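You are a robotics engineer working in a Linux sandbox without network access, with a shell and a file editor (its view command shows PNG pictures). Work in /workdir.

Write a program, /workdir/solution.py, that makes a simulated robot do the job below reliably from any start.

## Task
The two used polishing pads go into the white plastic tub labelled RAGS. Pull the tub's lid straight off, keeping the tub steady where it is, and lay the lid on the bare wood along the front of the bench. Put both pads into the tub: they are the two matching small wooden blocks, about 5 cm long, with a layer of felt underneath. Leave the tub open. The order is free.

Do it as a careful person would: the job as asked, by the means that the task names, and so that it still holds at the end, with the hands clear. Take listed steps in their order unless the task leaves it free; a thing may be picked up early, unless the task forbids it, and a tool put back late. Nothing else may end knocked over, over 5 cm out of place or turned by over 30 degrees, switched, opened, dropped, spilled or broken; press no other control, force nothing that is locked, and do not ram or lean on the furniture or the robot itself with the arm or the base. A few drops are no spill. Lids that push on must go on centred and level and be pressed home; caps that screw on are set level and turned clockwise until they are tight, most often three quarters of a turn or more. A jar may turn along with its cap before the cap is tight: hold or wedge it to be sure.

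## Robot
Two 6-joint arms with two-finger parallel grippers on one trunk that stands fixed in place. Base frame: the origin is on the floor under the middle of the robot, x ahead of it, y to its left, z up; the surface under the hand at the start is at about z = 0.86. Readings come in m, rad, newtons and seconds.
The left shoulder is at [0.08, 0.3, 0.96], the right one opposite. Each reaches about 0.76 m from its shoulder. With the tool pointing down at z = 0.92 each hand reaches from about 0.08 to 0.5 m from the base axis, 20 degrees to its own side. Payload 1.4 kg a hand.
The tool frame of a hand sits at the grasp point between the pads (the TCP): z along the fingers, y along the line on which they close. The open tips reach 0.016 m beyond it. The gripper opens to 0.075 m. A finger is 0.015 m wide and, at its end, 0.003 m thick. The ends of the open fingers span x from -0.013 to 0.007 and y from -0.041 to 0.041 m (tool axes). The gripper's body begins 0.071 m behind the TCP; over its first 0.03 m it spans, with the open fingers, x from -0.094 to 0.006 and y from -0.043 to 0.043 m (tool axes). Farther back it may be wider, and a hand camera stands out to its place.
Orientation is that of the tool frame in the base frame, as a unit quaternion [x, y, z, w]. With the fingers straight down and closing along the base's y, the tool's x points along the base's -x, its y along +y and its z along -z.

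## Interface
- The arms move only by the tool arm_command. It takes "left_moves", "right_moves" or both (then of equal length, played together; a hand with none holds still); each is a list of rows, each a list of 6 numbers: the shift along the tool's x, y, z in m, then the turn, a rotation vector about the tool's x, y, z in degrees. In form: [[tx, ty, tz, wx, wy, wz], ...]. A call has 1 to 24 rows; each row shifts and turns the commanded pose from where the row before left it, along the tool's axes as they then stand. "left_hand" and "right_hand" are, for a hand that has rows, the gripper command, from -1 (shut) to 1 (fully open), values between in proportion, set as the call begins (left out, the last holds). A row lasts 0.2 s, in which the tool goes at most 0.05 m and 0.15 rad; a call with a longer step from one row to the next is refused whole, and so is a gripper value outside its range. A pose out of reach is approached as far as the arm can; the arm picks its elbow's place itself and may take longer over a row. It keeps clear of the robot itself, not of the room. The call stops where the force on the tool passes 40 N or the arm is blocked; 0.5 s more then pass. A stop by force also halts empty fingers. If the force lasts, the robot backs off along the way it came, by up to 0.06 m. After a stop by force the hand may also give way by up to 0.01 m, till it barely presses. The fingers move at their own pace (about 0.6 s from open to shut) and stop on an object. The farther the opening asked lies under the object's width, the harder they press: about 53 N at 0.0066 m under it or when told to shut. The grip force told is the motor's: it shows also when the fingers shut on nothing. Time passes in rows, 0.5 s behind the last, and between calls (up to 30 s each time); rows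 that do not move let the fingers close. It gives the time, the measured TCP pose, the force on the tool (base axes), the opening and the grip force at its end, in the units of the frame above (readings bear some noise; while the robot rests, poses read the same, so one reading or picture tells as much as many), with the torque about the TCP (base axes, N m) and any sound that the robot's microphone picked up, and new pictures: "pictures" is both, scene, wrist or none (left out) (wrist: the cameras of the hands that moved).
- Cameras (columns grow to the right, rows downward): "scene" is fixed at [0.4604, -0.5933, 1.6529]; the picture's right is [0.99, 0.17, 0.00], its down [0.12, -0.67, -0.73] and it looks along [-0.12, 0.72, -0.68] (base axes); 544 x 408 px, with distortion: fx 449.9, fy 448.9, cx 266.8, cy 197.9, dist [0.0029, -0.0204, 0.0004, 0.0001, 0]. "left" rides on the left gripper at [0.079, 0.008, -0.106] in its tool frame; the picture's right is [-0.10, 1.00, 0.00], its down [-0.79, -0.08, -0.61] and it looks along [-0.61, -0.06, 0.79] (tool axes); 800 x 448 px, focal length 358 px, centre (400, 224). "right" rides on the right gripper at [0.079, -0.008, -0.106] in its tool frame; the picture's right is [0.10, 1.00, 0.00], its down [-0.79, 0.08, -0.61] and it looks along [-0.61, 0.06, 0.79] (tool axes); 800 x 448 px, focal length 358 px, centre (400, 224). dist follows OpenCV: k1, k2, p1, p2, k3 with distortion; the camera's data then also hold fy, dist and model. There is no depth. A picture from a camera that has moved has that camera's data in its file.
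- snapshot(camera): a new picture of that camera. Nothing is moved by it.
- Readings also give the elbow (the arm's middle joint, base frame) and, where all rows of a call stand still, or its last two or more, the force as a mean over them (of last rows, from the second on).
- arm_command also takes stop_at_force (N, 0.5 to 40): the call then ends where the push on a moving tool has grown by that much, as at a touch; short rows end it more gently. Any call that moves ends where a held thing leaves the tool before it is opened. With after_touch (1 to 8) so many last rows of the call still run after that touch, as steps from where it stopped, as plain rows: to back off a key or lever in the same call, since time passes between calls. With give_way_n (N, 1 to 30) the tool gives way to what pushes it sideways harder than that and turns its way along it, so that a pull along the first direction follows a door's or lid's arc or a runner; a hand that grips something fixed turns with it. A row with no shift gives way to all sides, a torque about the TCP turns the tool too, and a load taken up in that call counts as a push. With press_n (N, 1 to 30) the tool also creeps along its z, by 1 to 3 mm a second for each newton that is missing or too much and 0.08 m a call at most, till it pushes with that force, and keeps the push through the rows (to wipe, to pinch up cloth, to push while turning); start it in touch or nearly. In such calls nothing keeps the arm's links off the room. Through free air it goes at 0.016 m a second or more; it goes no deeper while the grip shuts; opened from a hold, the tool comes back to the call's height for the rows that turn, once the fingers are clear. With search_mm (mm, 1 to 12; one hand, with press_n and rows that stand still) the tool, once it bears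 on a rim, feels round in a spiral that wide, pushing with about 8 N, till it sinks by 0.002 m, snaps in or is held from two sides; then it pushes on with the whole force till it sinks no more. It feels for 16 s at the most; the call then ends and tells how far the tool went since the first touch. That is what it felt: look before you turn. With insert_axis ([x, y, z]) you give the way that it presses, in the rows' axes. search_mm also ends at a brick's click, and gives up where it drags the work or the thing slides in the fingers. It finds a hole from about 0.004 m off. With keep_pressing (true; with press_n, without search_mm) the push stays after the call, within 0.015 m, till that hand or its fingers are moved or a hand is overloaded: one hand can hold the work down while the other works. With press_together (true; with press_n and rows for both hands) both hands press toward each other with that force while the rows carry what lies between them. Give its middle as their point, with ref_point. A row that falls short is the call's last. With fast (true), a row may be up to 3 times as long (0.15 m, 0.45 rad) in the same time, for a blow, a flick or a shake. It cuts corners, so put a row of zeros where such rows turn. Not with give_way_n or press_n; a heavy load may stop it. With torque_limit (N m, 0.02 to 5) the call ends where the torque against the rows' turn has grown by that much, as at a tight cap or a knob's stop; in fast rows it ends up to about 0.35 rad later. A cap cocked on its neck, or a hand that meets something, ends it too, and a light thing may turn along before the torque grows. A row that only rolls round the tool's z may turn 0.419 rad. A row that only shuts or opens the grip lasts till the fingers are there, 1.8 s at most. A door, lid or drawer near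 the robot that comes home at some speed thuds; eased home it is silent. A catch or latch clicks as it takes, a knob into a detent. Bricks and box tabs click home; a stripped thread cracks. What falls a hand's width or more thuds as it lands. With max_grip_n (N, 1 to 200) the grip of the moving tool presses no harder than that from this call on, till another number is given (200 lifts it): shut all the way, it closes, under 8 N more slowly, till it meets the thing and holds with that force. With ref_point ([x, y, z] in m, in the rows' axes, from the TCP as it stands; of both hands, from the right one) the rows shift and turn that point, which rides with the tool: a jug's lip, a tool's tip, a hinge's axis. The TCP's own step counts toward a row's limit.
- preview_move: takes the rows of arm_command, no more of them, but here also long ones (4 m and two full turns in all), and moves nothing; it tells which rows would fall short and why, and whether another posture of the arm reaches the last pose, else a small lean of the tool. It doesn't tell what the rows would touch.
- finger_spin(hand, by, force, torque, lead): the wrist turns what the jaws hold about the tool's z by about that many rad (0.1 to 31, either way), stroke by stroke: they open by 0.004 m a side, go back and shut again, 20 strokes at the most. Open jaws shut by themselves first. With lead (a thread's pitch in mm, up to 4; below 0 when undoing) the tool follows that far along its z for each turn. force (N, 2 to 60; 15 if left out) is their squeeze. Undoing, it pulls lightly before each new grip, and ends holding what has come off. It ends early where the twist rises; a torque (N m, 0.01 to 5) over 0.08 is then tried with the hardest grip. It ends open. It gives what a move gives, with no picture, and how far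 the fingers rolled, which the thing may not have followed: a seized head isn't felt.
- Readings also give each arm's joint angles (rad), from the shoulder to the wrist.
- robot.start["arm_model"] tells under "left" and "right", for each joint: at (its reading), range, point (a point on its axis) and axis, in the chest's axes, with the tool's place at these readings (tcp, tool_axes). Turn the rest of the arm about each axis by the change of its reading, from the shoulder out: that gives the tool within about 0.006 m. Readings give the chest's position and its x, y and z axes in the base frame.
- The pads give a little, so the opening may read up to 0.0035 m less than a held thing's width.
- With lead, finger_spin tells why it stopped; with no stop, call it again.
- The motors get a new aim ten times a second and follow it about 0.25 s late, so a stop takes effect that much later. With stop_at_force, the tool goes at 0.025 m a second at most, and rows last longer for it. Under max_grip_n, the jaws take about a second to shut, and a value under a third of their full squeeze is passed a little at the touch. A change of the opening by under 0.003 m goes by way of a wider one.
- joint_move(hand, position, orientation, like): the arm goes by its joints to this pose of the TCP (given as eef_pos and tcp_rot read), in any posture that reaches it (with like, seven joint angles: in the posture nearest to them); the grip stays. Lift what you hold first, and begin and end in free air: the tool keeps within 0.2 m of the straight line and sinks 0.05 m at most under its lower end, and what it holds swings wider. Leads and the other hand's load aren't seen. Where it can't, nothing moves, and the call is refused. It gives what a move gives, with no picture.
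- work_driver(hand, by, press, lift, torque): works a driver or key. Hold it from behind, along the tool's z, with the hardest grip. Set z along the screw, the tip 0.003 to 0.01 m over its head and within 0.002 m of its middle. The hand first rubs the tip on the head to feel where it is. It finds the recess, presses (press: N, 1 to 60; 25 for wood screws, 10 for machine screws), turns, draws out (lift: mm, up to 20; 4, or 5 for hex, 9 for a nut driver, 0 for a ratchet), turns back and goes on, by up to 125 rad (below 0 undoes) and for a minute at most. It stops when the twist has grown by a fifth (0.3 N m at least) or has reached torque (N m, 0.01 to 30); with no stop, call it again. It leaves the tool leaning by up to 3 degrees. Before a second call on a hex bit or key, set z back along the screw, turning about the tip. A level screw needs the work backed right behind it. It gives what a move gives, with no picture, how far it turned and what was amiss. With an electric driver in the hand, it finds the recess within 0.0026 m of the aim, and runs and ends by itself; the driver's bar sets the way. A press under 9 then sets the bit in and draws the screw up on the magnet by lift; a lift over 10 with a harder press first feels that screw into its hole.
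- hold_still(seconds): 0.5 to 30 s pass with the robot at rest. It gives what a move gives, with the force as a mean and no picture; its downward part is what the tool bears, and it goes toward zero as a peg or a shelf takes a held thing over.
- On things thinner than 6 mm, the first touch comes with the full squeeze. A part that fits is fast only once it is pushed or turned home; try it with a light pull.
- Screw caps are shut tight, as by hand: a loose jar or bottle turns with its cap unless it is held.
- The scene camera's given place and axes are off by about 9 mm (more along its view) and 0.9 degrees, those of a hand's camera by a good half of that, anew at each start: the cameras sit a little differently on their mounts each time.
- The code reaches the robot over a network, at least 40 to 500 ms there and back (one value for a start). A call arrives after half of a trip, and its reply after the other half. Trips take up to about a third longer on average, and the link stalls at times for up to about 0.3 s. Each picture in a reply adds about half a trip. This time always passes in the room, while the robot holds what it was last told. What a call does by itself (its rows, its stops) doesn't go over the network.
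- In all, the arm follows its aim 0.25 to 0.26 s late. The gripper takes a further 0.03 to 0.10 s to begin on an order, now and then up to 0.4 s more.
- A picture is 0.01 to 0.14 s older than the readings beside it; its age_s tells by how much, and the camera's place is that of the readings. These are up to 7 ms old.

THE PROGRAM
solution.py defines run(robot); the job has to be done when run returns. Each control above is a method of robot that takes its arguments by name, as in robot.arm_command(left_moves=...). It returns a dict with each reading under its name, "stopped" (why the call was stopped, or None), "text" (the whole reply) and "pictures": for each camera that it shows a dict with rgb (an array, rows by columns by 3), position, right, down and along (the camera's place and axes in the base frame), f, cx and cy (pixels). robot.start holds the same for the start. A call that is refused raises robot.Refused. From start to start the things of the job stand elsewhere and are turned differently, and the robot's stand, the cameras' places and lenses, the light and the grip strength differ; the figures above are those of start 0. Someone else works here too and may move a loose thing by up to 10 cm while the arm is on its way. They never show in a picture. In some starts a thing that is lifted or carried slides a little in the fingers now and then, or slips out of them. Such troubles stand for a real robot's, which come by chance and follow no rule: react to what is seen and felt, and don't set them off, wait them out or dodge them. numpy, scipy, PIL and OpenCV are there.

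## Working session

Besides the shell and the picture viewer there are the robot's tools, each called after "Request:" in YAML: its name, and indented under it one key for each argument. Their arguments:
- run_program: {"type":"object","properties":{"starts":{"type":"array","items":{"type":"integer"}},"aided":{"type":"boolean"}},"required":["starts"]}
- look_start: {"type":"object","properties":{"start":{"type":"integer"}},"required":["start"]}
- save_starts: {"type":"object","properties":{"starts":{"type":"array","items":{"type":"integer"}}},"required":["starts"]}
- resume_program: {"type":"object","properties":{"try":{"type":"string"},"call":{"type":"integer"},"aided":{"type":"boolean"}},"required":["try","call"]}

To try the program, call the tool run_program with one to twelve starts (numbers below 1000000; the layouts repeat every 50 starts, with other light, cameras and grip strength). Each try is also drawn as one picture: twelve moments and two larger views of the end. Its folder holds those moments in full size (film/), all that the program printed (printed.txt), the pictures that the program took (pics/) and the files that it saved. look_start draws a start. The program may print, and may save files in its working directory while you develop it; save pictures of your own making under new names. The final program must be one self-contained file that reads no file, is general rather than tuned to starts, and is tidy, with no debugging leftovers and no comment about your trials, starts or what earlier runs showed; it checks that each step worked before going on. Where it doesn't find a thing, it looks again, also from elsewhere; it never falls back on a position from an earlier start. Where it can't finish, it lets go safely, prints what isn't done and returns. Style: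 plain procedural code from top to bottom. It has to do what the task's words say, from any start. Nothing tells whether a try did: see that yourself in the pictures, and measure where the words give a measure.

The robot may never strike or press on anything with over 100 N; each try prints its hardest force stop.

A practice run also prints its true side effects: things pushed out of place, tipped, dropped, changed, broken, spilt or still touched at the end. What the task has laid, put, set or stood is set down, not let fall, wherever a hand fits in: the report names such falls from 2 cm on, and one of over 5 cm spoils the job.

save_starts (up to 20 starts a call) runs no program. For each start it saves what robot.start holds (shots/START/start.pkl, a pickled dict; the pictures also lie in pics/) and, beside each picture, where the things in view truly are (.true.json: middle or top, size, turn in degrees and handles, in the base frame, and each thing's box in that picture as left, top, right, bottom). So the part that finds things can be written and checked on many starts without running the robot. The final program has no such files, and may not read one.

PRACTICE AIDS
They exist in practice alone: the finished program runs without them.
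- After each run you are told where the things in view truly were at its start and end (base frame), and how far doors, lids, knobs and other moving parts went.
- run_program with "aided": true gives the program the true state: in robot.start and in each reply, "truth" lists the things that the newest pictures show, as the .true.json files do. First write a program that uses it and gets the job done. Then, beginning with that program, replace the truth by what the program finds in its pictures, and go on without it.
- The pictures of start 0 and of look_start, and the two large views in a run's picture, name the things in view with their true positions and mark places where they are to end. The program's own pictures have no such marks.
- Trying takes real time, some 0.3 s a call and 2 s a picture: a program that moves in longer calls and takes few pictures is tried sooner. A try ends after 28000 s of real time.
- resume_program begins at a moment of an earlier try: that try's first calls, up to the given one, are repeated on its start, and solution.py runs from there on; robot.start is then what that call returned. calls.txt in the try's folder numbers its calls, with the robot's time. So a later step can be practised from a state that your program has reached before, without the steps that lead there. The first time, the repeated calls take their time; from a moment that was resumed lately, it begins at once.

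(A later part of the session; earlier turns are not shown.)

```bash
cd /workdir && wc -l src/*.py dev/z_log.py && cat dev/z_log.py && cat dev/build.sh dev/sum.sh dev/ed.py
```

```text
  200 src/a_geometry.py
  181 src/b_motion.py
  343 src/c_vision.py
  215 src/d_plans.py
  193 src/e_looks.py
  238 src/f_job.py
  117 dev/z_log.py
 1487 total


# ======== development add-on
import pickle, time, traceback
from PIL import Image
np.set_printoptions(precision=3, suppress=True, linewidth=200)
D = SimpleNamespace(n=0, calls=0, truth={}, s=None, depth=0, t=0)
def log(*a):
    with open("log.txt", "a") as f: print(f"[{D.calls} t={D.t:.0f}]", *a, file=f)
def _truth(r):
    for t in r.get("truth") or []: D.truth[t["name"]] = t
def T(name):
    t = D.truth.get(name)
    return None if t is None else np.r_[t["centre"][:2], np.radians(t["yaw"])]
def things():
    return " ".join(f"{k[-7:]}:{D.truth[k]['centre']}y{D.truth[k]['yaw']:.0f}t{D.truth[k]['tilt']}" for k in ("white tub", "white tub lid", "felt oil pad", "felt wax pad") if k in D.truth)
class Proxy:
    def __init__(self, robot): self.r = robot; self.start = robot.start; self.Refused = robot.Refused; _truth(robot.start)
    def snapshot(self, camera):
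        r = self.r.snapshot(camera=camera); D.calls += 1; _truth(r); D.pic = r["pictures"][camera]; D.snap = {k: v for k, v in r.items() if k != "pictures"}; return r
    def arm_command(self, **kw):
        r = self.r.arm_command(**kw); D.calls += 1; D.t = r["t"]
        if "out of reach" in r["text"]: log("   !", [l for l in r["text"].splitlines() if "out of reach" in l])
        if r["stopped"] or r.get("heard"): log("   !", r["stopped"], r.get("heard"))
        return r
    def __getattr__(self, k): return getattr(self.r, k)
def state(s):
    return {k: v for k, v in vars(s).items() if k not in ("robot", "scene", "reading", "views")} | {"reading": {k: v for k, v in s.reading.items() if k != "pictures"}}
_take_view = take_view
def take_view(s, camera, target=None):
    v = _take_view(s, camera, target); D.n += 1
    pickle.dump(dict(pic=D.pic, camera=camera, target=target, s=state(s), truth=dict(D.truth), snap=D.snap, stage=D.stage), open(f"v{D.n:02d}.pkl", "wb"))
    D.view = v
    return v
_sight = sight
def sight(s, hand, view, edges, guesses, *a, **k):
    t0 = time.process_time(); score, rel = _sight(s, hand, view, edges, guesses, *a, **k)
    here = seen_place(s, hand, rel); M = rel[1] @ tool_pose(s, hand)[1].T
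    names = ["felt oil pad", "felt wax pad"] if edges is pad_edges else ["white tub"]
    tr = min([T(n) for n in names if T(n) is not None] or [here], key=lambda t: length((t - here)[:2]))
    log(f"  v{D.n:02d} sight {hand} {edges.__name__} score {score:.2f} at {here} vs truth {((here - tr)[:2] * 1000).round()} {np.degrees(wrap(here[2] - tr[2], np.pi)):.0f}deg dz {(rel[0][2] + BENCH - tool_pose(s, hand)[0][2]) * 1000:.1f} tilt {np.degrees(np.arccos(M[2, 2])):.1f} ({time.process_time() - t0:.1f}s)")
    im = D.pic["rgb"].copy(); m = view.hidden > 0; im[m] = (im[m] * 0.7 + [0, 0, 50]).astype(np.uint8)
    cam = rel[0] + rel[1] @ s.mount[hand][0], rel[1] @ s.mount[hand][1]
    for u in project(view, edges(cam[0])[0], cam): cv2.circle(im, tuple(int(round(v)) for v in np.clip(u, -999, 9999)), 1, (0, 255, 0), -1)
    Image.fromarray(im).save(f"v{D.n:02d}.png")
    return score, rel
D.stage = ""
def traced(name, look):
    f = globals()[name]
    def g(s, *a, **k):
        log(name, *[x for x in a if isinstance(x, (str, float))]); D.stage = name
        pickle.dump((state(s), a), open(f"s{D.calls}_{name}.pkl", "wb"))
        try:
            return f(s, *a, **k)
        except Setback as e:
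            log("  SETBACK in", name, e); raise
        finally:
            if look and AIDED: s.robot.snapshot(camera="scene"); log("  after", name, things(), "w", [round(opening_of(s, h), 4) for h in SIDE])
    globals()[name] = g
for _n, _l in (("look_for_tub", 0), ("look_over_bench", 0), ("brace_tub", 1), ("loosen_lid", 1), ("lift_lid", 1), ("lay_lid", 1), ("pick_pad", 1), ("stow_pad", 1)):
    if _n in globals(): traced(_n, _l)
_plan_brace = plan_brace
def plan_brace(s):
    P = _plan_brace(s)
    log("  plan", f"{P.cost:.2f}", P.hand, {h: (round(np.degrees(wrap(s.tub[2] + f * np.pi / 2))), "skew", round(np.degrees(np.arcsin(np.cross(wall(s, f)[0], R[:, 2])[2]))), "pitch", float(round(-R[2, 2], 2)), "roll", round(R[2, 1]), "shift", float(round(sh, 3)), "half", float(wall(s, f)[1])) for h, (f, R, sh, _) in P.holds.items()})
    return P
_press = press
def press(s, rests, forces, *a, **k):
    _press(s, rests, forces, *a, **k)
    log("  press", {h: ((tool_pose(s, h)[0] + tool_pose(s, h)[1] @ TIP - arm_pose(h, rests[h])[0] - arm_pose(h, rests[h])[1] @ TIP) * 1000).round(1) for h in rests}, {h: np.round(s.reading[h + "_wrist_force"]) for h in rests})
_set_grip = set_grip
def set_grip(s, hand, opening, *a, **k):
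    _set_grip(s, hand, opening, *a, **k)
    log("  grip", hand, round(opening, 3), "->", opening_of(s, hand), s.reading[hand + "_grip_force"], "true tcp", true_pose(s, hand)[0].round(4))
_plan_lay = plan_lay
def plan_lay(s, *a):
    spot = _plan_lay(s, *a); log("  lay at", spot, "strip", round(s.strip, 3)); return spot
_find_pads = find_pads
def find_pads(s, view, places):
    D.fits = None; pads = _find_pads(s, view, places)
    tr = [T(n) for n in ("felt oil pad", "felt wax pad") if T(n) is not None]
    def err(p):
        e = min([np.r_[(p - t)[:2] * 1000, np.degrees(wrap(p[2] - t[2], np.pi))].round() for t in tr] or [np.full(3, 999)], key=lambda e: length(e[:2]))
        return e if length(e[:2]) < 45 else f"FALSE{p.round(2)}"
    log(f"  v{D.n:02d} pads {len(pads)}:", *[f"{a:.2f}{err(b)}" for a, b in (D.fits or [])[:4]])
    return pads
_search = search
def search(view, edges, *a, **k):
    D.fits = _search(view, edges, *a, **k)
    if edges is not pad_edges and D.fits: log(f"  v{D.n:02d} search", edges.__name__, [round(float(a), 2) for a, b in D.fits[:3]], D.fits[0][1])
    return D.fits
_play = play
def play(s, paths, rest=1, openings=None):
    before = {h: (arm_angles(h, *s.aim[h]), posture(s, h)) for h in SIDE}
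    _play(s, paths, rest, openings)
    with open("moves.txt", "a") as f:
        for h in SIDE:
            print(D.calls, D.stage or "-", h, len(paths[h][0]) if h in paths else 0, rest, *np.r_[before[h][0], before[h][1], arm_angles(h, *s.aim[h]), posture(s, h)].round(5), file=f)
_settle = settle
def settle(s, goals, *a, **k):
    n = D.calls; _settle(s, goals, *a, **k)
    log("  settle", D.calls - n, {h: ((true_pose(s, h)[0] - g[0]) * 1000).round() for h, g in goals.items()})
_plan_grasp = plan_grasp
def plan_grasp(s, hand, *a):
    g = _plan_grasp(s, hand, *a); log("  grasp", hand, f"cost {g.cost:.2f} az {g.azimuth:.2f} pitch {g.pitch:.2f} w {g.width}"); return g
_plan_release = plan_release
def plan_release(s, hand, *a):
    g = _plan_release(s, hand, *a); log("  release", hand, f"cost {g.cost:.2f} depth {g.above[2] - g.p[2] - 0.055:.3f} pitch {-np.arcsin(g.R[2, 2]):.2f}"); return g
_run = run
def run(robot):
    global AIDED
    AIDED = "truth" in robot.start
    try:
        _run(Proxy(robot))
    except Exception:
        log(traceback.format_exc()); print("CRASH", traceback.format_exc()[-400:])
    log("end", things())
#!/bin/bash
cd /workdir; cat src/[a-y]_*.py "$@" > solution.py; python3 -c "import ast;ast.parse(open('solution.py').read())"; wc -l solution.py
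#!/bin/bash
# short summary of runs: dev/sum.sh 036
cd /workdir; for d in runs/$1_*; do echo "== $d"; grep -h "SETBACK\|  ! \|plan \|Error\| end " $d/log.txt | grep -v "None thud" | sed 's/np.float64//g; s/'"'"'//g' | cut -c1-${2:-210}; done
def sub(t, a, b, n=1):
    assert a in t, a
    return t.replace(a, b) if n == 0 else t.replace(a, b, n)
def cut(t, first, last, new):
    a = t.index(first); b = t.index(last, a) if last else len(t)
    return t[:a] + new + t[b:]
```

```bash
cd /workdir && cat src/a_geometry.py src/b_motion.py
```

```text
"""Open the RAGS tub, lay its lid on the bare wood and put the two polishing pads into it.

The tub is wider than a gripper opens, so both hands steady it by pressing on opposite walls.
One of them eases the lid up from under its brim, pinches it and lifts it straight off.
"""
from collections import namedtuple
from types import SimpleNamespace

import cv2
import numpy as np
from scipy.spatial.transform import Rotation

UP = np.array([0.0, 0.0, 1.0])
BENCH = 0.86
STRIP_DEPTH = 0.24
NEAREST_STRIP = 0.44
TUB_HALF = np.array([0.064, 0.047])
TUB_HEIGHT = 0.15
RIM = BENCH + TUB_HEIGHT
LID_HALF = np.array([0.068, 0.050])
LID_THICKNESS = 0.007
PAD_SIZE = np.array([0.052, 0.032, 0.028])
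TUB_SCORE = 0.38
LID_SCORE = 0.5
PAD_SCORE = 0.28

SIDE = {"left": 1, "right": -1}
OTHER = {"left": "right", "right": "left"}
FULL_OPENING = 0.075
FINGER_POINTS = 28
TIP = np.array([0.002, 0.0, 0.0155])
WRIST_TO_TCP = np.array([0.044, 0.0, 0.1663])
LINKS = np.array([0.264, 0.2523, 0.074])
ELBOW_BEND = 0.2404
JOINT_LOW = np.array([-2.5, -1.536, 0.035, -1.536, -1.536, -2.06])
JOINT_HIGH = np.array([2.5, 2.06, 3.05, 1.536, 1.536, 2.06])
JOINT_STIFFNESS = np.array([80.0, 80.0, 80.0, 10.0, 10.0, 10.0])
JOINT_TORQUE = np.array([12.0, 12.0, 12.0, 1.9, 2.3, 2.0])
JOINT_STICTION = np.array([0.004, 0.01, 0.0055, 0.004, 0.006, 0.004])


class Setback(Exception):
    """A step did not work out; the message says what was seen or felt."""


# ---------------------------------------------------------------- geometry


def spin(axis, angle):
    """Rotation matrices about a coordinate axis (0, 1 or 2) for an array of angles."""
    angle = np.asarray(angle, float)
    i, j = (axis + 1) % 3, (axis + 2) % 3
    R = np.zeros(angle.shape + (3, 3))
    R[..., axis, axis] = 1
    R[..., i, i] = R[..., j, j] = np.cos(angle)
    R[..., j, i] = np.sin(angle)
    R[..., i, j] = -np.sin(angle)
    return R


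def turn(vector):
    return Rotation.from_rotvec(vector).as_matrix()


def turn_vector(R):
    return Rotation.from_matrix(R).as_rotvec()


def heading(angle):
    return spin(2, angle)[..., 0]


def wrap(angle, period=2 * np.pi):
    return (angle + period / 2) % period - period / 2


def length(v):
    return np.linalg.norm(v, axis=-1)


def combinations(*values):
    return [v.ravel() for v in np.meshgrid(*values, indexing="ij")]


def attitude(azimuth, pitch, roll=0.0):
    """Tool axes with the fingers toward azimuth, pitch below level; at roll 0 the camera is underneath."""
    return spin(2, azimuth) @ spin(1, np.pi / 2 + pitch) @ spin(2, roll)


def place(p, R, points):
    """Points given in the frames (p, R), in base axes; p and R may be batches."""
    return p[..., None, :] + points @ np.swapaxes(R, -1, -2)


def on_bench(thing, height=0.0):
    """The point above a thing that stands at (x, y, yaw)."""
    return np.array([thing[0], thing[1], BENCH]) + np.multiply.outer(height, UP)


def outside(points, thing, half, corner):
    """Signed distance, seen from above, to a rounded rectangle at (x, y, yaw)."""
    d = np.abs((points - on_bench(thing)) @ spin(2, thing[2])[:, :2]) - half + corner
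    return length(np.maximum(d, 0)) + np.minimum(d.max(-1), 0) - corner


# ---------------------------------------------------------------- arm model


def arm_pose(hand, q):
    """TCP position, tool axes and the places of shoulder, elbow and both wrist joints."""
    base = spin(2, q[..., 0])
    pitch = np.cumsum(q[..., 1:4], -1) - [0, ELBOW_BEND, 0]
    links = np.stack([np.sin(pitch), 0 * pitch, np.cos(pitch)], -1) * LINKS[:, None]
    joints = np.concatenate([0 * links[..., :1, :], np.cumsum(links, -2)], -2) + [0.02, 0, 0]
    joints = place(np.array([0.06, 0.3 * SIDE[hand], 0.96]), base, joints)
    R = base @ spin(1, pitch[..., 2]) @ spin(0, q[..., 4]) @ spin(2, q[..., 5])
    return joints[..., 3, :] + R @ WRIST_TO_TCP, R, joints


def arm_angles(hand, p, R):
    """Joint angles for a tool pose; a pose out of reach gives a straight elbow."""
    wrist = p - R @ WRIST_TO_TCP - [0.06, 0.3 * SIDE[hand], 0.96]
    azimuth = np.arctan2(wrist[..., 1], wrist[..., 0])
    M = spin(2, -azimuth) @ R
    pitch = np.arctan2(M[..., 0, 2], M[..., 2, 2]) % (2 * np.pi)
    r = length(wrist[..., :2]) - 0.02 - LINKS[2] * np.sin(pitch)
    z = wrist[..., 2] - LINKS[2] * np.cos(pitch)
    a, b = LINKS[:2]
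    bend = np.arccos(np.clip((r * r + z * z - a * a - b * b) / (2 * a * b), -1, 1))
    shoulder = np.arctan2(r, z) - np.arctan2(b * np.sin(bend), a + b * np.cos(bend))
    elbow = bend + ELBOW_BEND
    swing = -np.arcsin(np.clip(M[..., 1, 2], -1, 1))
    roll = np.arctan2(M[..., 1, 0], M[..., 1, 1])
    return np.stack([azimuth, shoulder, elbow, pitch - shoulder - elbow, swing, roll], -1)


def slack(q):
    """How far, in rad, a posture is from a joint limit or a straight elbow."""
    return np.minimum(np.minimum(q - JOINT_LOW, JOINT_HIGH - q).min(-1), q[..., 2] - ELBOW_BEND - 0.2)


def joint_torques(hand, q, force):
    """The joint torques with which the fingertips exert a force."""
    p, R, joints = arm_pose(hand, q)
    side = spin(2, q[..., 0])[..., 1]
    swing = (R @ spin(2, -q[..., 5]))[..., 0]
    axes = np.stack([0 * side + UP, side, side, side, swing, R[..., 2]], -2)
    pivots = joints[..., [0, 0, 1, 2, 3, 3], :]
    pivots[..., 0, :] = [0.06, 0.3 * SIDE[hand], 0.96]
    levers = (p + R @ TIP)[..., None, :] - pivots
    return (np.cross(axes, levers) * np.asarray(force)[..., None, :]).sum(-1)


def finger_points(opening):
    """Points along the edges of both fingers, tip first, in tool axes."""
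    back = np.array([0.0, 0.012, 0.024, 0.036, 0.052, 0.07, 0.086])
    thickness = np.interp(back, [0, 0.028, 0.051, 0.086], [0.003, 0.007, 0.016, 0.027])
    flare = np.interp(back, [0, 0.015, 0.037, 0.086], [-0.004, -0.017, -0.031, -0.09])
    edges = [(0 * back + 0.008, thickness), (flare, thickness / 2)]
    points = np.array([np.column_stack([x, s * (opening / 2 + y), TIP[2] - back]) for x, y in edges for s in (1, -1)])
    return points.transpose(1, 0, 2).reshape(-1, 3)


def arm_spheres(hand, q, opening, load=()):
    """Centres and radii of spheres that cover the fingers, the hand, its load and the arm."""
    p, R, joints = arm_pose(hand, q)
    body = [[x, y, -0.086, 0.016] for x in (-0.08, -0.044, -0.008) for y in (-0.03, 0.03)]
    body += [[-0.044, 0, -0.125, 0.04], [0.03, 0, -0.12, 0.014], [0.079, 0, -0.112, 0.02]]
    fingers = finger_points(opening)
    tool = np.vstack([np.column_stack([fingers, 0 * fingers[:, 0]]), body, np.reshape(load, (-1, 4))])
    shares = np.array([[0.5, 0.5, 0, 0], [0, 1, 0, 0], [0, 0.75, 0.25, 0], [0, 0.5, 0.5, 0],
                       [0, 0.25, 0.75, 0], [0, 0, 1, 0], [0, 0, 0, 1]])
    motor = joints[..., 3:, :] - 0.055 * (R @ spin(2, -q[..., 5]))[..., None, :, 0]
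    centres = np.concatenate([place(p, R, tool[:, :3]), shares @ joints, motor], -2)
    return centres, np.r_[tool[:, 3], 0.04, 0.06, 0.045, 0.04, 0.04, 0.048, 0.042, 0.045]


def room_gap(s, centres, radii):
    """Distance of each sphere from the bench, the things on the mat and the robot's own stand."""
    x, y, z = np.moveaxis(centres, -1, 0)
    mat = (s.strip or NEAREST_STRIP) + STRIP_DEPTH / 2
    gaps = [z - BENCH,
            np.hypot(np.maximum(mat + 0.02 - x, 0), np.maximum(z - BENCH - 0.035, 0)),
            np.hypot(np.maximum(mat + 0.11 - x, 0), np.maximum(z - BENCH - 0.11, 0)),
            np.hypot(x, y) - 0.06]
    return np.min(gaps, 0) - radii


def tub_gap(s, centres, radii, hollow=False):
    """Distance of each sphere from the tub; when hollow, from its wall alone."""
    aside = outside(centres, s.tub, TUB_HALF + (0 if hollow else 0.004), 0.018)
    above = centres[..., 2] - RIM - (0 if hollow else LID_THICKNESS)
    return np.hypot(np.abs(aside) if hollow else np.maximum(aside, 0), np.maximum(above, 0)) - radii


def pads_gap(pads, centres, radii):
    """Distance of each sphere from the given pads."""
    above = np.maximum(centres[..., 2] - BENCH - PAD_SIZE[2], 0)
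    gaps = [np.hypot(np.maximum(outside(centres, pad, PAD_SIZE[:2] / 2, 0), 0), above) for pad in pads]
    return np.min(gaps + [1 + above], 0) - radii


# ---------------------------------------------------------------- moving


def tool_pose(s, hand):
    return np.array(s.reading[hand + "_eef_pos"]), Rotation.from_quat(s.reading[hand + "_tcp_rot"]).as_matrix()


def posture(s, hand):
    return arm_angles(hand, *tool_pose(s, hand))


def opening_of(s, hand):
    return s.reading[hand + "_gripper_width"]


def true_pose(s, hand):
    """The tool's pose, corrected by what the hand's camera last saw."""
    p, R = tool_pose(s, hand)
    return p + s.error[hand][0], s.error[hand][1] @ R


def as_read(s, hand, p, R):
    """What the readings show when the tool truly is at this pose."""
    return p - s.error[hand][0], s.error[hand][1].T @ R


def play(s, paths, rest=1, openings=None):
    """Command each hand through its poses, one a row; a stop is a setback."""
    rows = {}
    for hand, (p, R) in paths.items():
        p, R = np.vstack([s.aim[hand][0], p]), np.concatenate([[s.aim[hand][1]], R])
        back = np.swapaxes(R[:-1], 1, 2)
        shifts = (back @ np.diff(p, axis=0)[..., None])[..., 0]
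        rows[hand] = np.hstack([shifts, np.degrees(turn_vector(back @ R[1:]))]).tolist() + [[0.0] * 6] * rest
    grips = {hand + "_hand": 2 * opening / FULL_OPENING - 1 for hand, opening in (openings or {}).items()}
    for first in range(0, max(map(len, rows.values())), 24):
        try:
            s.reading = s.robot.arm_command(**{hand + "_moves": r[first:first + 24] for hand, r in rows.items()}, **grips)
            trouble = s.reading["stopped"] or ("out of reach" in s.reading["text"] and "a pose was out of reach")
            s.heard += str(s.reading.get("heard") or "")
        except s.robot.Refused as refusal:
            trouble = f"a move was refused: {refusal}"
        if trouble:
            s.aim.update({hand: tool_pose(s, hand) for hand in paths})
            raise Setback(trouble)
    s.aim.update({hand: (p[-1], R[-1]) for hand, (p, R) in paths.items()})


def glide(s, goals, step=0.01, **options):
    """Take the commands of the hands in straight lines to their goals, given as the readings show them."""
    turns = {hand: turn_vector(s.aim[hand][1].T @ R) for hand, (p, R) in goals.items()}
    rows = max(max(length(p - s.aim[hand][0]) / step, length(turns[hand]) / 0.08) for hand, (p, R) in goals.items())
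    shares = np.linspace(0, 1, int(rows) + 2)[1:, None]
    play(s, {hand: (s.aim[hand][0] + shares * (p - s.aim[hand][0]), s.aim[hand][1] @ turn(shares * turns[hand]))
             for hand, (p, R) in goals.items()}, **options)


def shift_hand(s, hand, vector, step=0.01, **options):
    glide(s, {hand: (s.aim[hand][0] + vector, s.aim[hand][1])}, step, **options)


def set_grip(s, hand, opening, rest=3):
    shift_hand(s, hand, np.zeros(3), rest=rest, openings={hand: opening})


def settle(s, goals, step=0.008, tries=3, near=0.0015):
    """Bring the hands to true poses, leading each joint's command by what its sag and friction hold back."""
    for _ in range(tries):
        aims, before = {}, {}
        for hand, pose in goals.items():
            p, R = as_read(s, hand, *pose)
            here, axes = tool_pose(s, hand)
            if length(p - here) > near or length(turn_vector(axes.T @ R)) > 0.02:
                wanted, before[hand] = arm_angles(hand, p, R), posture(s, hand)
                lag = np.clip(arm_angles(hand, *s.aim[hand]) - before[hand], -0.05, 0.05)
                s.sag[hand] = np.clip(s.sag[hand], lag - JOINT_STICTION, lag + JOINT_STICTION)
                way = wanted - before[hand]
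                lead = np.where(np.abs(way) < 0.0015, lag, s.sag[hand] + np.sign(way) * JOINT_STICTION)
                aims[hand] = arm_pose(hand, wanted + lead)[:2]
        if not aims:
            return
        glide(s, aims, step)
        for hand, q in before.items():
            moved, lag = posture(s, hand) - q, arm_angles(hand, *s.aim[hand]) - posture(s, hand)
            s.sag[hand] = np.where(np.abs(moved) > 0.004, lag - np.sign(moved) * JOINT_STICTION, s.sag[hand])


def press(s, rests, forces):
    """Command the hands so far past the postures in which they rest that they push with these forces."""
    paths = {}
    for hand, q in rests.items():
        loaded = q + joint_torques(hand, q, forces[hand]) / JOINT_STIFFNESS
        paths[hand] = arm_pose(hand, np.linspace(arm_angles(hand, *s.aim[hand]), loaded, 6)[1:])[:2]
    play(s, paths)


def clearance(s, hand, q):
    """How much of the room that it needs an arm has in these postures: 1 or more is enough."""
    centres, radii = arm_spheres(hand, q, opening_of(s, hand), s.load[hand])
    centres = centres + s.error[hand][0]
    others, other_radii = arm_spheres(OTHER[hand], posture(s, OTHER[hand]), opening_of(s, OTHER[hand]))
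    near = slice(FINGER_POINTS - 4, None)
    between = length(centres[..., ::2, None, :] - others[near]) - radii[::2, None] - other_radii[near]
    gaps = [room_gap(s, centres, radii).min(-1) / 0.035, pads_gap(s.pads, centres, radii).min(-1) / 0.03,
            between.min((-1, -2)) / 0.04, slack(q) / 0.1]
    if s.tub is not None:
        gaps.append(tub_gap(s, centres, radii).min(-1) / 0.055)
    if len(s.load[hand]):
        carried = centres[..., -8 - len(s.load[hand]):-8, 0].mean(-1)
        gaps.append((carried - s.strip + STRIP_DEPTH / 2) / 0.06)
    return np.min(gaps, 0)


def route(s, hand, first, last):
    """The shortest chain of postures from first to last that keeps as clear as its ends allow."""
    needed = np.minimum(clearance(s, hand, np.array([first, last])) - 0.05, 1)
    shares = np.linspace(0, 1, 25)
    wanted = np.minimum(np.minimum(needed[0] + 3 * shares, needed[1] + 3 * (1 - shares)), 1)
    spread = np.array([0.3, 0.35, 0.35, 0.4, 0.3, 0.3])
    nudges = np.random.default_rng(0).normal(size=(300, 6)) * spread * np.linspace(0, 1.6, 300)[:, None]
    best = -np.inf, None
    for middle in (first + last) / 2 + nudges:
        chain = np.vstack([np.linspace(first, middle, 13)[:-1], np.linspace(middle, last, 13)])
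        spare = (clearance(s, hand, chain) - wanted).min()
        if spare > best[0]:
            best = spare, middle
        if spare >= 0:
            break
    if best[0] < -0.5:
        raise Setback(f"the {hand} arm has no clear way to its goal")
    return [first, best[1], last]


def joint_path(hand, chain, step):
    """Tool poses along a chain of postures, evenly paced and at most step apart."""
    dense = np.vstack([np.linspace(a, b, 60) for a, b in zip(chain, chain[1:])])
    p, R, _ = arm_pose(hand, dense)
    turning = np.maximum(length(turn_vector(np.swapaxes(R[:-1], 1, 2) @ R[1:])), np.abs(np.diff(dense, axis=0)).max(1))
    pace = np.r_[0, np.cumsum(np.maximum(length(np.diff(p, axis=0)) / step, turning / 0.12))]
    marks = np.linspace(0, pace[-1], int(pace[-1]) + 2)[1:]
    return arm_pose(hand, np.column_stack([np.interp(marks, pace, angles) for angles in dense.T]))[:2]


def travel(s, hand, p, R, step=0.035, **options):
    """Move a hand through free air to a true pose."""
    chain = route(s, hand, arm_angles(hand, *s.aim[hand]), arm_angles(hand, *as_read(s, hand, p, R)))
    play(s, {hand: joint_path(hand, chain, step)}, **options)
    here = tool_pose(s, hand)
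    if length(here[0] - s.aim[hand][0]) > 0.03:
        s.aim[hand] = here
        raise Setback(f"the {hand} hand did not get to where it was sent")


def back_off(s, hand):
    """Take a hand that is close to something a short straight way into the open."""
    p, R = s.aim[hand] = tool_pose(s, hand)
    here = true_pose(s, hand)[0]
    if s.tub is not None and outside(here, s.tub, TUB_HALF - 0.012, 0.01) < 0 and here[2] < RIM + 0.04:
        shift_hand(s, hand, (RIM + 0.05 - here[2]) * UP, rest=0)
    elif clearance(s, hand, posture(s, hand)) < 0.7:
        ways = np.vstack([-R[:, 2], np.column_stack(combinations([-1, 0], [-1, 0, 1], [0.2, 1]))])
        ways = 0.06 * ways / length(ways)[:, None]
        lines = p + ways[:, None] * np.array([0.1, 0.2, 0.4, 0.7, 1])[:, None]
        q = arm_angles(hand, lines, np.broadcast_to(R, lines.shape + (3,)))
        room = np.minimum(clearance(s, hand, q), 1.2).sum(1) + 5 * ways @ [-1, SIDE[hand], 0] - 10 * (slack(q).min(1) < 0)
        shift_hand(s, hand, ways[room.argmax()], step=0.015, rest=0)


def forget_error(s, hand):
    s.error[hand] = np.zeros(3), np.eye(3)


def park(s, hand):
    """Draw a hand back from the bench, out of the scene camera's way."""
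    back_off(s, hand)
    forget_error(s, hand)
    p = np.array([0.25, 0.43 * SIDE[hand], 1.06])
    if length(s.aim[hand][0] - p) > 0.03:
        travel(s, hand, p, attitude(0.5 * SIDE[hand], 0.95))
```

```bash
cd /workdir && cat src/c_vision.py
```

```text
# ---------------------------------------------------------------- pictures

YELLOW, WARM, BRIGHT = range(3)


def camera_pose(picture):
    axes = np.column_stack([picture["right"], picture["down"], picture["along"]])
    return np.array(picture["position"], float), Rotation.from_matrix(axes).as_matrix()


def project(view, points, camera=None):
    t, R = camera or view.camera
    local = (points - t) @ R
    flat = local[..., :2] / np.maximum(local[..., 2:], 0.01)
    r2 = np.minimum((flat ** 2).sum(-1, keepdims=True), 1.5)
    return flat * (1 + view.lens[0] * r2 + view.lens[1] * r2 ** 2) * view.focal + view.centre


def sample(image, pixels):
    """Bilinear image values at an array of pixel positions."""
    rows = np.asarray(pixels, np.float32).reshape(len(pixels), -1, 2)
    values = cv2.remap(image, rows, None, cv2.INTER_LINEAR, borderMode=cv2.BORDER_REPLICATE)
    return values.reshape(pixels.shape[:-1] + image.shape[2:])


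def in_sight(view, pixels):
    """Which pixel positions lie in the picture and aren't covered by the robot."""
    size = np.array(view.hidden.shape[::-1])
    whole = np.clip(pixels, 0, size - 1).astype(int)
    return ((pixels > 2) & (pixels < size - 3)).all(-1) & (view.hidden[whole[..., 1], whole[..., 0]] == 0)


def make_view(picture):
    """A picture with its camera model, its colour gradients and the maps that tell wood from plastic."""
    rgb = cv2.GaussianBlur(picture["rgb"].astype(np.float32), (0, 0), 0.9)
    red, green, blue = np.moveaxis(np.log(rgb + 5), -1, 0)
    yellow = green - blue
    tone = np.dstack([np.log(rgb + 25), 1.2 * yellow * rgb[..., 1] / (rgb[..., 1] + 12)])
    return SimpleNamespace(
        camera=camera_pose(picture), lens=picture.get("dist", (0, 0)),
        focal=np.array([picture["f"], picture.get("fy", picture["f"])]),
        centre=np.array([picture["cx"], picture["cy"]]),
        gx=cv2.Sobel(tone, cv2.CV_32F, 1, 0) / 8, gy=cv2.Sobel(tone, cv2.CV_32F, 0, 1) / 8,
        colour=np.dstack([yellow, red - blue, green]), hidden=np.zeros(yellow.shape, np.uint8))


def hide_robot(s, view, own_hand, depth):
    """Mark the pixels that are covered by parts of the robot nearer to the camera than depth."""
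    t, R = view.camera
    for hand in SIDE:
        centres, radii = arm_spheres(hand, posture(s, hand), opening_of(s, hand), s.load[hand])
        distances = (centres - t) @ R[:, 2]
        pixels = np.clip(project(view, centres), -4000, 4000).astype(np.int32)
        doubt = 0.003 if hand == own_hand else 0.015
        if hand == own_hand or 0.05 < distances[0] < depth:
            for finger in (pixels[0:FINGER_POINTS:2], pixels[1:FINGER_POINTS:2]):
                hull = cv2.convexHull(finger.copy())
                cv2.fillConvexPoly(view.hidden, hull, 1)
                cv2.polylines(view.hidden, [hull], True, 1, int(2 * doubt * view.focal[0] / distances[0]))
        for pixel, radius, distance in zip(pixels, radii, distances):
            if radius and radius + 0.02 < distance < depth:
                cv2.circle(view.hidden, pixel.tolist(), int((radius + doubt) * view.focal[0] / distance), 1, -1)


def hide_tub(view, tub):
    """Mark the pixels that are covered by the tub."""
    loops = [rounded_loop(LID_HALF + 0.004, 0.022, height)[0] for height in (0, TUB_HEIGHT + LID_THICKNESS)]
    pixels = np.clip(project(view, place(on_bench(tub), spin(2, tub[2]), np.vstack(loops))), -4000, 4000)
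    cv2.fillConvexPoly(view.hidden, cv2.convexHull(pixels.astype(np.int32)), 1)


# ---------------------------------------------------------------- outlines of the things


def rounded_loop(half, corner, height, counts=(14, 9, 5)):
    """Points and outward normals round a level rounded rectangle."""
    points, normals = [], []
    for side in range(4):
        a, b = np.subtract(half, corner)[:: 1 - 2 * (side % 2)]
        arc = heading((np.arange(counts[2]) + 0.5) / counts[2] * np.pi / 2)
        along = 1 - (2 * np.arange(counts[side % 2]) + 1) / counts[side % 2]
        out = np.vstack([arc, np.tile([0, 1, 0], (len(along), 1))])
        core = np.vstack([np.tile([a, b, height], (len(arc), 1)), np.outer(along, [a, 0, 0]) + [0, b, height]])
        points.append((core + corner * out) @ spin(2, side * np.pi / 2).T)
        normals.append(out @ spin(2, side * np.pi / 2).T)
    return np.vstack(points), np.vstack(normals)


def prism_edges(eye, loops, body, heights, counts=(14, 9, 5)):
    """Points and directions of the edges that an upright body shows to the eye.

    Each loop is (half sizes, corner radius, height, whether its far side shows from above).
    """
    edges = []
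    for half, corner, height, on_top in loops:
        points, normals = rounded_loop(half, corner, height, counts)
        shows = (((eye - points) * normals).sum(1) > 0.01) | (on_top and eye[2] > height + 0.012)
        edges.append(np.hstack([points, np.cross(UP, normals)])[shows])
    points = rounded_loop(*body, 0, (1, 1, 30))[0]
    bearing = wrap(np.arctan2(*(points - eye)[:, 1::-1].T) - np.arctan2(-eye[1], -eye[0]))
    for flank in (bearing.argmin(), bearing.argmax()):
        edges.append(np.r_[points[flank], UP] + np.outer(heights, [0, 0, 1, 0, 0, 0]))
    edges = np.vstack(edges)
    return edges[:, :3], edges[:, 3:]


def tub_edges(eye, top):
    foot = [((0.0646, 0.0462), 0.0178, 0.0232, False), ((0.0622, 0.0452), 0.018, 0, False)]
    return prism_edges(eye, top + foot, ((0.0628, 0.0452), 0.012), np.linspace(0.03, 0.142, 20))


def shut_tub_edges(eye):
    return tub_edges(eye, [(LID_HALF, 0.022, TUB_HEIGHT + LID_THICKNESS, True), (LID_HALF, 0.022, TUB_HEIGHT, False)])


def open_tub_edges(eye):
    return tub_edges(eye, [(TUB_HALF, 0.018, TUB_HEIGHT, True), (TUB_HALF - 0.003, 0.015, TUB_HEIGHT, True)])


def lid_edges(eye):
    return prism_edges(eye, [(LID_HALF, 0.022, LID_THICKNESS, True)], (LID_HALF, 0.022), [0.003])


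def pad_edges(eye):
    half = PAD_SIZE[:2] / 2
    loops = [(half - 0.001, 0.003, PAD_SIZE[2] - 0.001, True), (half, 0.002, 0.005, False), (half, 0.002, 0, False)]
    return prism_edges(eye, loops, (half, 0.003), np.linspace(0.007, 0.024, 5), (9, 6, 1))


def finger_edges(opening):
    corners = np.array([[-0.0306, 0, -0.021], [-0.0165, 0, 0.0011], [-0.0042, 0, 0.0148], [0.0076, 0, 0.0157],
                        [0.0079, 0.0021, 0.0129], [0.0079, 0.0068, -0.0132], [0.0079, 0.016, -0.0355]])
    points, directions = [], []
    for side in (-1, 1):
        chain = (corners + [0, opening / 2, 0]) * [1, side, 1]
        for a, b, count in zip(chain, chain[1:], (8, 6, 4, 2, 7, 8)):
            points.append(a + np.outer((np.arange(count) + 0.5) / count, b - a))
            directions.append(np.tile((b - a) / length(b - a), (count, 1)))
    return np.vstack(points), np.vstack(directions)


# ---------------------------------------------------------------- fitting outlines to pictures


def nudged(camera, step):
    return camera[0] + step[3:], turn(step[:3]) @ camera[1]


def edge_pixels(view, points, directions, camera):
    """Where edges fall in the picture, and their normals there."""
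    pixels = project(view, points, camera)
    along = project(view, points + 0.001 * directions, camera) - pixels
    return pixels, along[..., ::-1] * [-1, 1] / (length(along)[..., None] + 1e-9)


def edge_strength(gx, gy, nx, ny):
    """From 0 to 1: how clear an edge the gradients show across the normal."""
    across = np.maximum(length(gx * nx + gy * ny) - length(gx * ny - gy * nx), 0)
    return across / (across + 0.04)


def edge_profiles(view, pixels, normals, reach):
    offsets = np.arange(-reach, reach + 0.1, 0.5)
    line = pixels[:, None] + offsets[:, None] * normals[:, None]
    return offsets, edge_strength(sample(view.gx, line), sample(view.gy, line), *normals.T[..., None, None])


def nearest_edges(view, pixels, normals, reach):
    """The offset along each normal to the likeliest edge, and how much it is worth."""
    offsets, strength = edge_profiles(view, pixels, normals, reach + 1)
    before, here, after = strength[:, :-2], strength[:, 1:-1], strength[:, 2:]
    worth = here * (here >= np.maximum(before, after)) * np.exp(-0.5 * (offsets[1:-1] / (0.6 * reach)) ** 2)
    peaks = offsets[1:-1] + 0.25 * np.clip((after - before) / np.maximum(2 * here - before - after, 1e-6), -1, 1)
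    best = np.arange(len(pixels)), worth.argmax(1)
    return peaks[best], worth[best]


def edge_jacobian(view, points, normals, camera):
    """How far edges move along their normals as the camera turns and shifts."""
    here = project(view, points, camera)
    return np.column_stack([((project(view, points, nudged(camera, 1e-5 * step)) - here) * normals).sum(1) / 1e-5
                            for step in np.eye(6)])


def fit_camera(view, edges, camera, step, reaches, doubt):
    """Refine the step that takes a camera, given in a thing's axes, to where the thing's edges fit."""
    stiffness = np.diag(np.repeat(4 / np.square(doubt), 3))
    for reach in reaches:
        trial = nudged(camera, step)
        points, directions = edges(trial[0])
        pixels, normals = edge_pixels(view, points, directions, trial)
        seen = in_sight(view, pixels)
        if seen.sum() < 20:
            return 0.0, step
        offsets, worth = nearest_edges(view, pixels[seen], normals[seen], reach)
        J = edge_jacobian(view, points[seen], normals[seen], trial)
        change = np.zeros(6)
        for _ in range(4):
            weighted = J.T * worth / (1 + ((offsets - J @ change) / (0.35 * reach)) ** 2)
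            change = np.linalg.solve(weighted @ J + stiffness, weighted @ offsets - stiffness @ step)
        step = step + change
    return (worth * np.exp(-0.5 * (offsets - J @ change) ** 2)).sum() / (seen.sum() + 8), step


def edge_maps(view, grain):
    """Blurred edge strengths for eight directions; what the robot hides counts as faintly likely."""
    maps = []
    for angle in np.arange(8) * np.pi / 8:
        strength = edge_strength(view.gx, view.gy, np.float32(np.cos(angle)), np.float32(np.sin(angle)))
        strength = cv2.GaussianBlur(cv2.dilate(strength, np.ones((grain // 2 * 2 + 1,) * 2)), (0, 0), grain / 2)
        maps.append(np.pad(np.where(view.hidden, 0.15, strength)[1:-1, 1:-1], 1, constant_values=0.15))
    return np.array(maps, np.float32)


def edge_votes(maps, pixels, normals):
    """The mean of the edge maps along outlines."""
    layers = np.round(np.arctan2(normals[..., 1], normals[..., 0]) * 8 / np.pi).astype(int) % 8
    pixels = np.clip(pixels + 0.5, 0, np.array(maps.shape[:0:-1]) - 1).astype(int)
    return maps[layers, pixels[..., 1], pixels[..., 0]].mean(-1)


def rough_fits(view, maps, edges, camera, reach, grain, rolls, shifts):
    """Try an outline all round its expected place, rolled and at other distances: (score, step) pairs."""
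    points, directions = edges(camera[0])
    gaze = points.mean(0) - camera[0]
    angles = np.arange(-reach / length(gaze), reach / length(gaze), grain / view.focal[0])
    gaze /= length(gaze)
    sideways = np.cross(gaze, camera[1][:, 1])
    pans = np.array([sideways, np.cross(gaze, sideways)]) / length(sideways)
    grid = np.column_stack(combinations(angles, angles))
    fits = []
    for roll, shift in zip(*combinations(rolls, shifts)):
        step = np.r_[gaze * roll, gaze * shift]
        pixels, normals = edge_pixels(view, points, directions, nudged(camera, step))
        slopes = [(project(view, points, nudged(camera, step + np.r_[0.01 * pan, 0, 0, 0])) - pixels) / 0.01
                  for pan in pans]
        scores = edge_votes(maps, pixels + np.tensordot(grid, slopes, 1), normals)
        fits += [(scores[i], step + np.r_[grid[i] @ pans, 0, 0, 0]) for i in np.argsort(-scores)[:2]]
    return fits


def camera_at(view, thing):
    """The view's camera in the axes of a thing that stands at (x, y, yaw)."""
    R = spin(2, thing[2])
    return (view.camera[0] - on_bench(thing)) @ R, R.T @ view.camera[1]


def standing_place(view, camera, height):
    """The (x, y, yaw) of a thing, from the camera in its axes: where its middle's ray meets that height."""
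    R = view.camera[1] @ camera[1].T
    ray = R @ (height * UP - camera[0])
    middle = view.camera[0] + ray * (BENCH + height - view.camera[0][2]) / ray[2]
    return np.r_[middle[:2], np.arctan2(R[1, 0] - R[0, 1], R[0, 0] + R[1, 1])]


def outline_scores(view, maps, edges, places, yaw):
    """How well the edge maps bear out an outline at each of these places, which lie near each other."""
    points, directions = edges(camera_at(view, [*places.mean(0)[:2], yaw])[0])
    few = slice(None, None, len(points) // 30)
    points = places[:, None] + points[few] @ spin(2, yaw).T
    return edge_votes(maps, *edge_pixels(view, points, directions[few] @ spin(2, yaw).T, view.camera))


def search(view, edges, places, height, count=6):
    """Look for a thing of that height all over these places on the bench: (score, (x, y, yaw)), best first."""
    maps = edge_maps(view, 4)
    distinct = maps - 0.6 * maps.mean(0)
    places = places[in_sight(view, project(view, places + height / 2 * UP))]
    places = places[np.argsort(places[:, 1])]
    if len(places) < 8:
        return []
    yaws = np.radians(np.arange(0, 180, 12))
    scores = np.vstack([np.column_stack([outline_scores(view, distinct, edges, part, yaw) for yaw in yaws])
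                        for part in np.array_split(places, 8)])
    found = []
    for _ in range(count):
        i, j = np.unravel_index(scores.argmax(), scores.shape)
        if scores[i, j] < 0:
            break
        thing = np.r_[places[i, :2], yaws[j]]
        scores[length(places - places[i]) < 0.025] = -1
        fits = []
        for twist in (-0.15, 0, 0.15):
            camera = camera_at(view, thing + [0, 0, twist])
            step = max(rough_fits(view, maps, edges, camera, 0.012, 2, 0, [-0.02, 0, 0.02]), key=lambda fit: fit[0])[1]
            score, step = fit_camera(view, edges, camera, step, (4, 3, 2, 2), (0.06, 0.04))
            fits.append((score, standing_place(view, nudged(camera, step), height / 2)))
        found.append(max(fits, key=lambda fit: fit[0]))
    return sorted(found, key=lambda fit: -fit[0])


def bench_grid(xs, ys):
    return np.column_stack(combinations(xs, ys, BENCH))


def find_strip(view):
    """The x of the middle of the bare wood between the bench's edge and the mat, or None."""
    xs = np.arange(0.2, 0.9, 0.005)
    pixels = project(view, bench_grid(xs, np.arange(-0.6, 0.35, 0.01))).reshape(len(xs), -1, 2)
    seen = in_sight(view, pixels)
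    known = seen.sum(1) > 8
    if known.sum() < 40:
        return None
    warm = [np.quantile(row[ok], 0.75) for row, ok in zip(sample(view.colour, pixels)[known, :, WARM], seen[known])]
    warm = np.interp(xs, xs[known], warm)
    depth = round(STRIP_DEPTH / 0.005) + 2
    best = 0.2, None
    for i in range(6, len(xs) - depth - 6):
        wood, mat, floor = warm[i:i + depth], warm[i + depth + 1:i + depth + 6], warm[i - 6:i - 1]
        contrast = wood.mean() + 0.5 * wood[-5:].mean() - 1.2 * mat.mean() - 0.3 * floor.mean()
        if contrast > best[0]:
            best = contrast, xs[i] + STRIP_DEPTH / 2
    return best[1]


def wood_colour(s, view):
    """The median yellowness, warmth and brightness of the bare wood in a view."""
    pixels = project(view, bench_grid(s.strip + np.linspace(-0.08, 0.08, 9), np.arange(-0.5, 0.4, 0.02)))
    seen = in_sight(view, pixels)
    return np.median(sample(view.colour, pixels)[seen] if seen.any() else view.colour.reshape(-1, 3), axis=0)


def padlike(view, wood, places):
    """Which places show a wooden top and, toward the camera, a wooden side that is darker or yellower."""
    toward = (view.camera[0] - places) * [1, 1, 0]
    toward /= length(toward)[:, None]
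    points = places[:, None] + toward[:, None] * np.c_[[0, -0.008, 0.018]] + np.outer([0.027, 0.027, 0.015], UP)
    top, beyond, side = np.moveaxis(sample(view.colour, project(view, points)) - wood, 1, 0)
    wooden = np.min([top[:, WARM], beyond[:, WARM], side[:, WARM]], 0) > -0.3 * wood[WARM]
    return wooden & (side[:, YELLOW] + 0.5 * (top[:, BRIGHT] - side[:, BRIGHT]) > 0.1)


def find_pads(s, view, places):
    """The pads that a view shows at these places on the bench, as (x, y, yaw), the likeliest first."""
    wood = wood_colour(s, view)
    pads = []
    for score, pad in search(view, pad_edges, places[padlike(view, wood, places)], PAD_SIZE[2]):
        on_mat = pad[0] > s.strip + STRIP_DEPTH / 2
        if score > PAD_SCORE + 0.12 * on_mat and all(length((pad - other)[:2]) > 0.028 for other in pads):
            pads.append(pad)
    return pads
```

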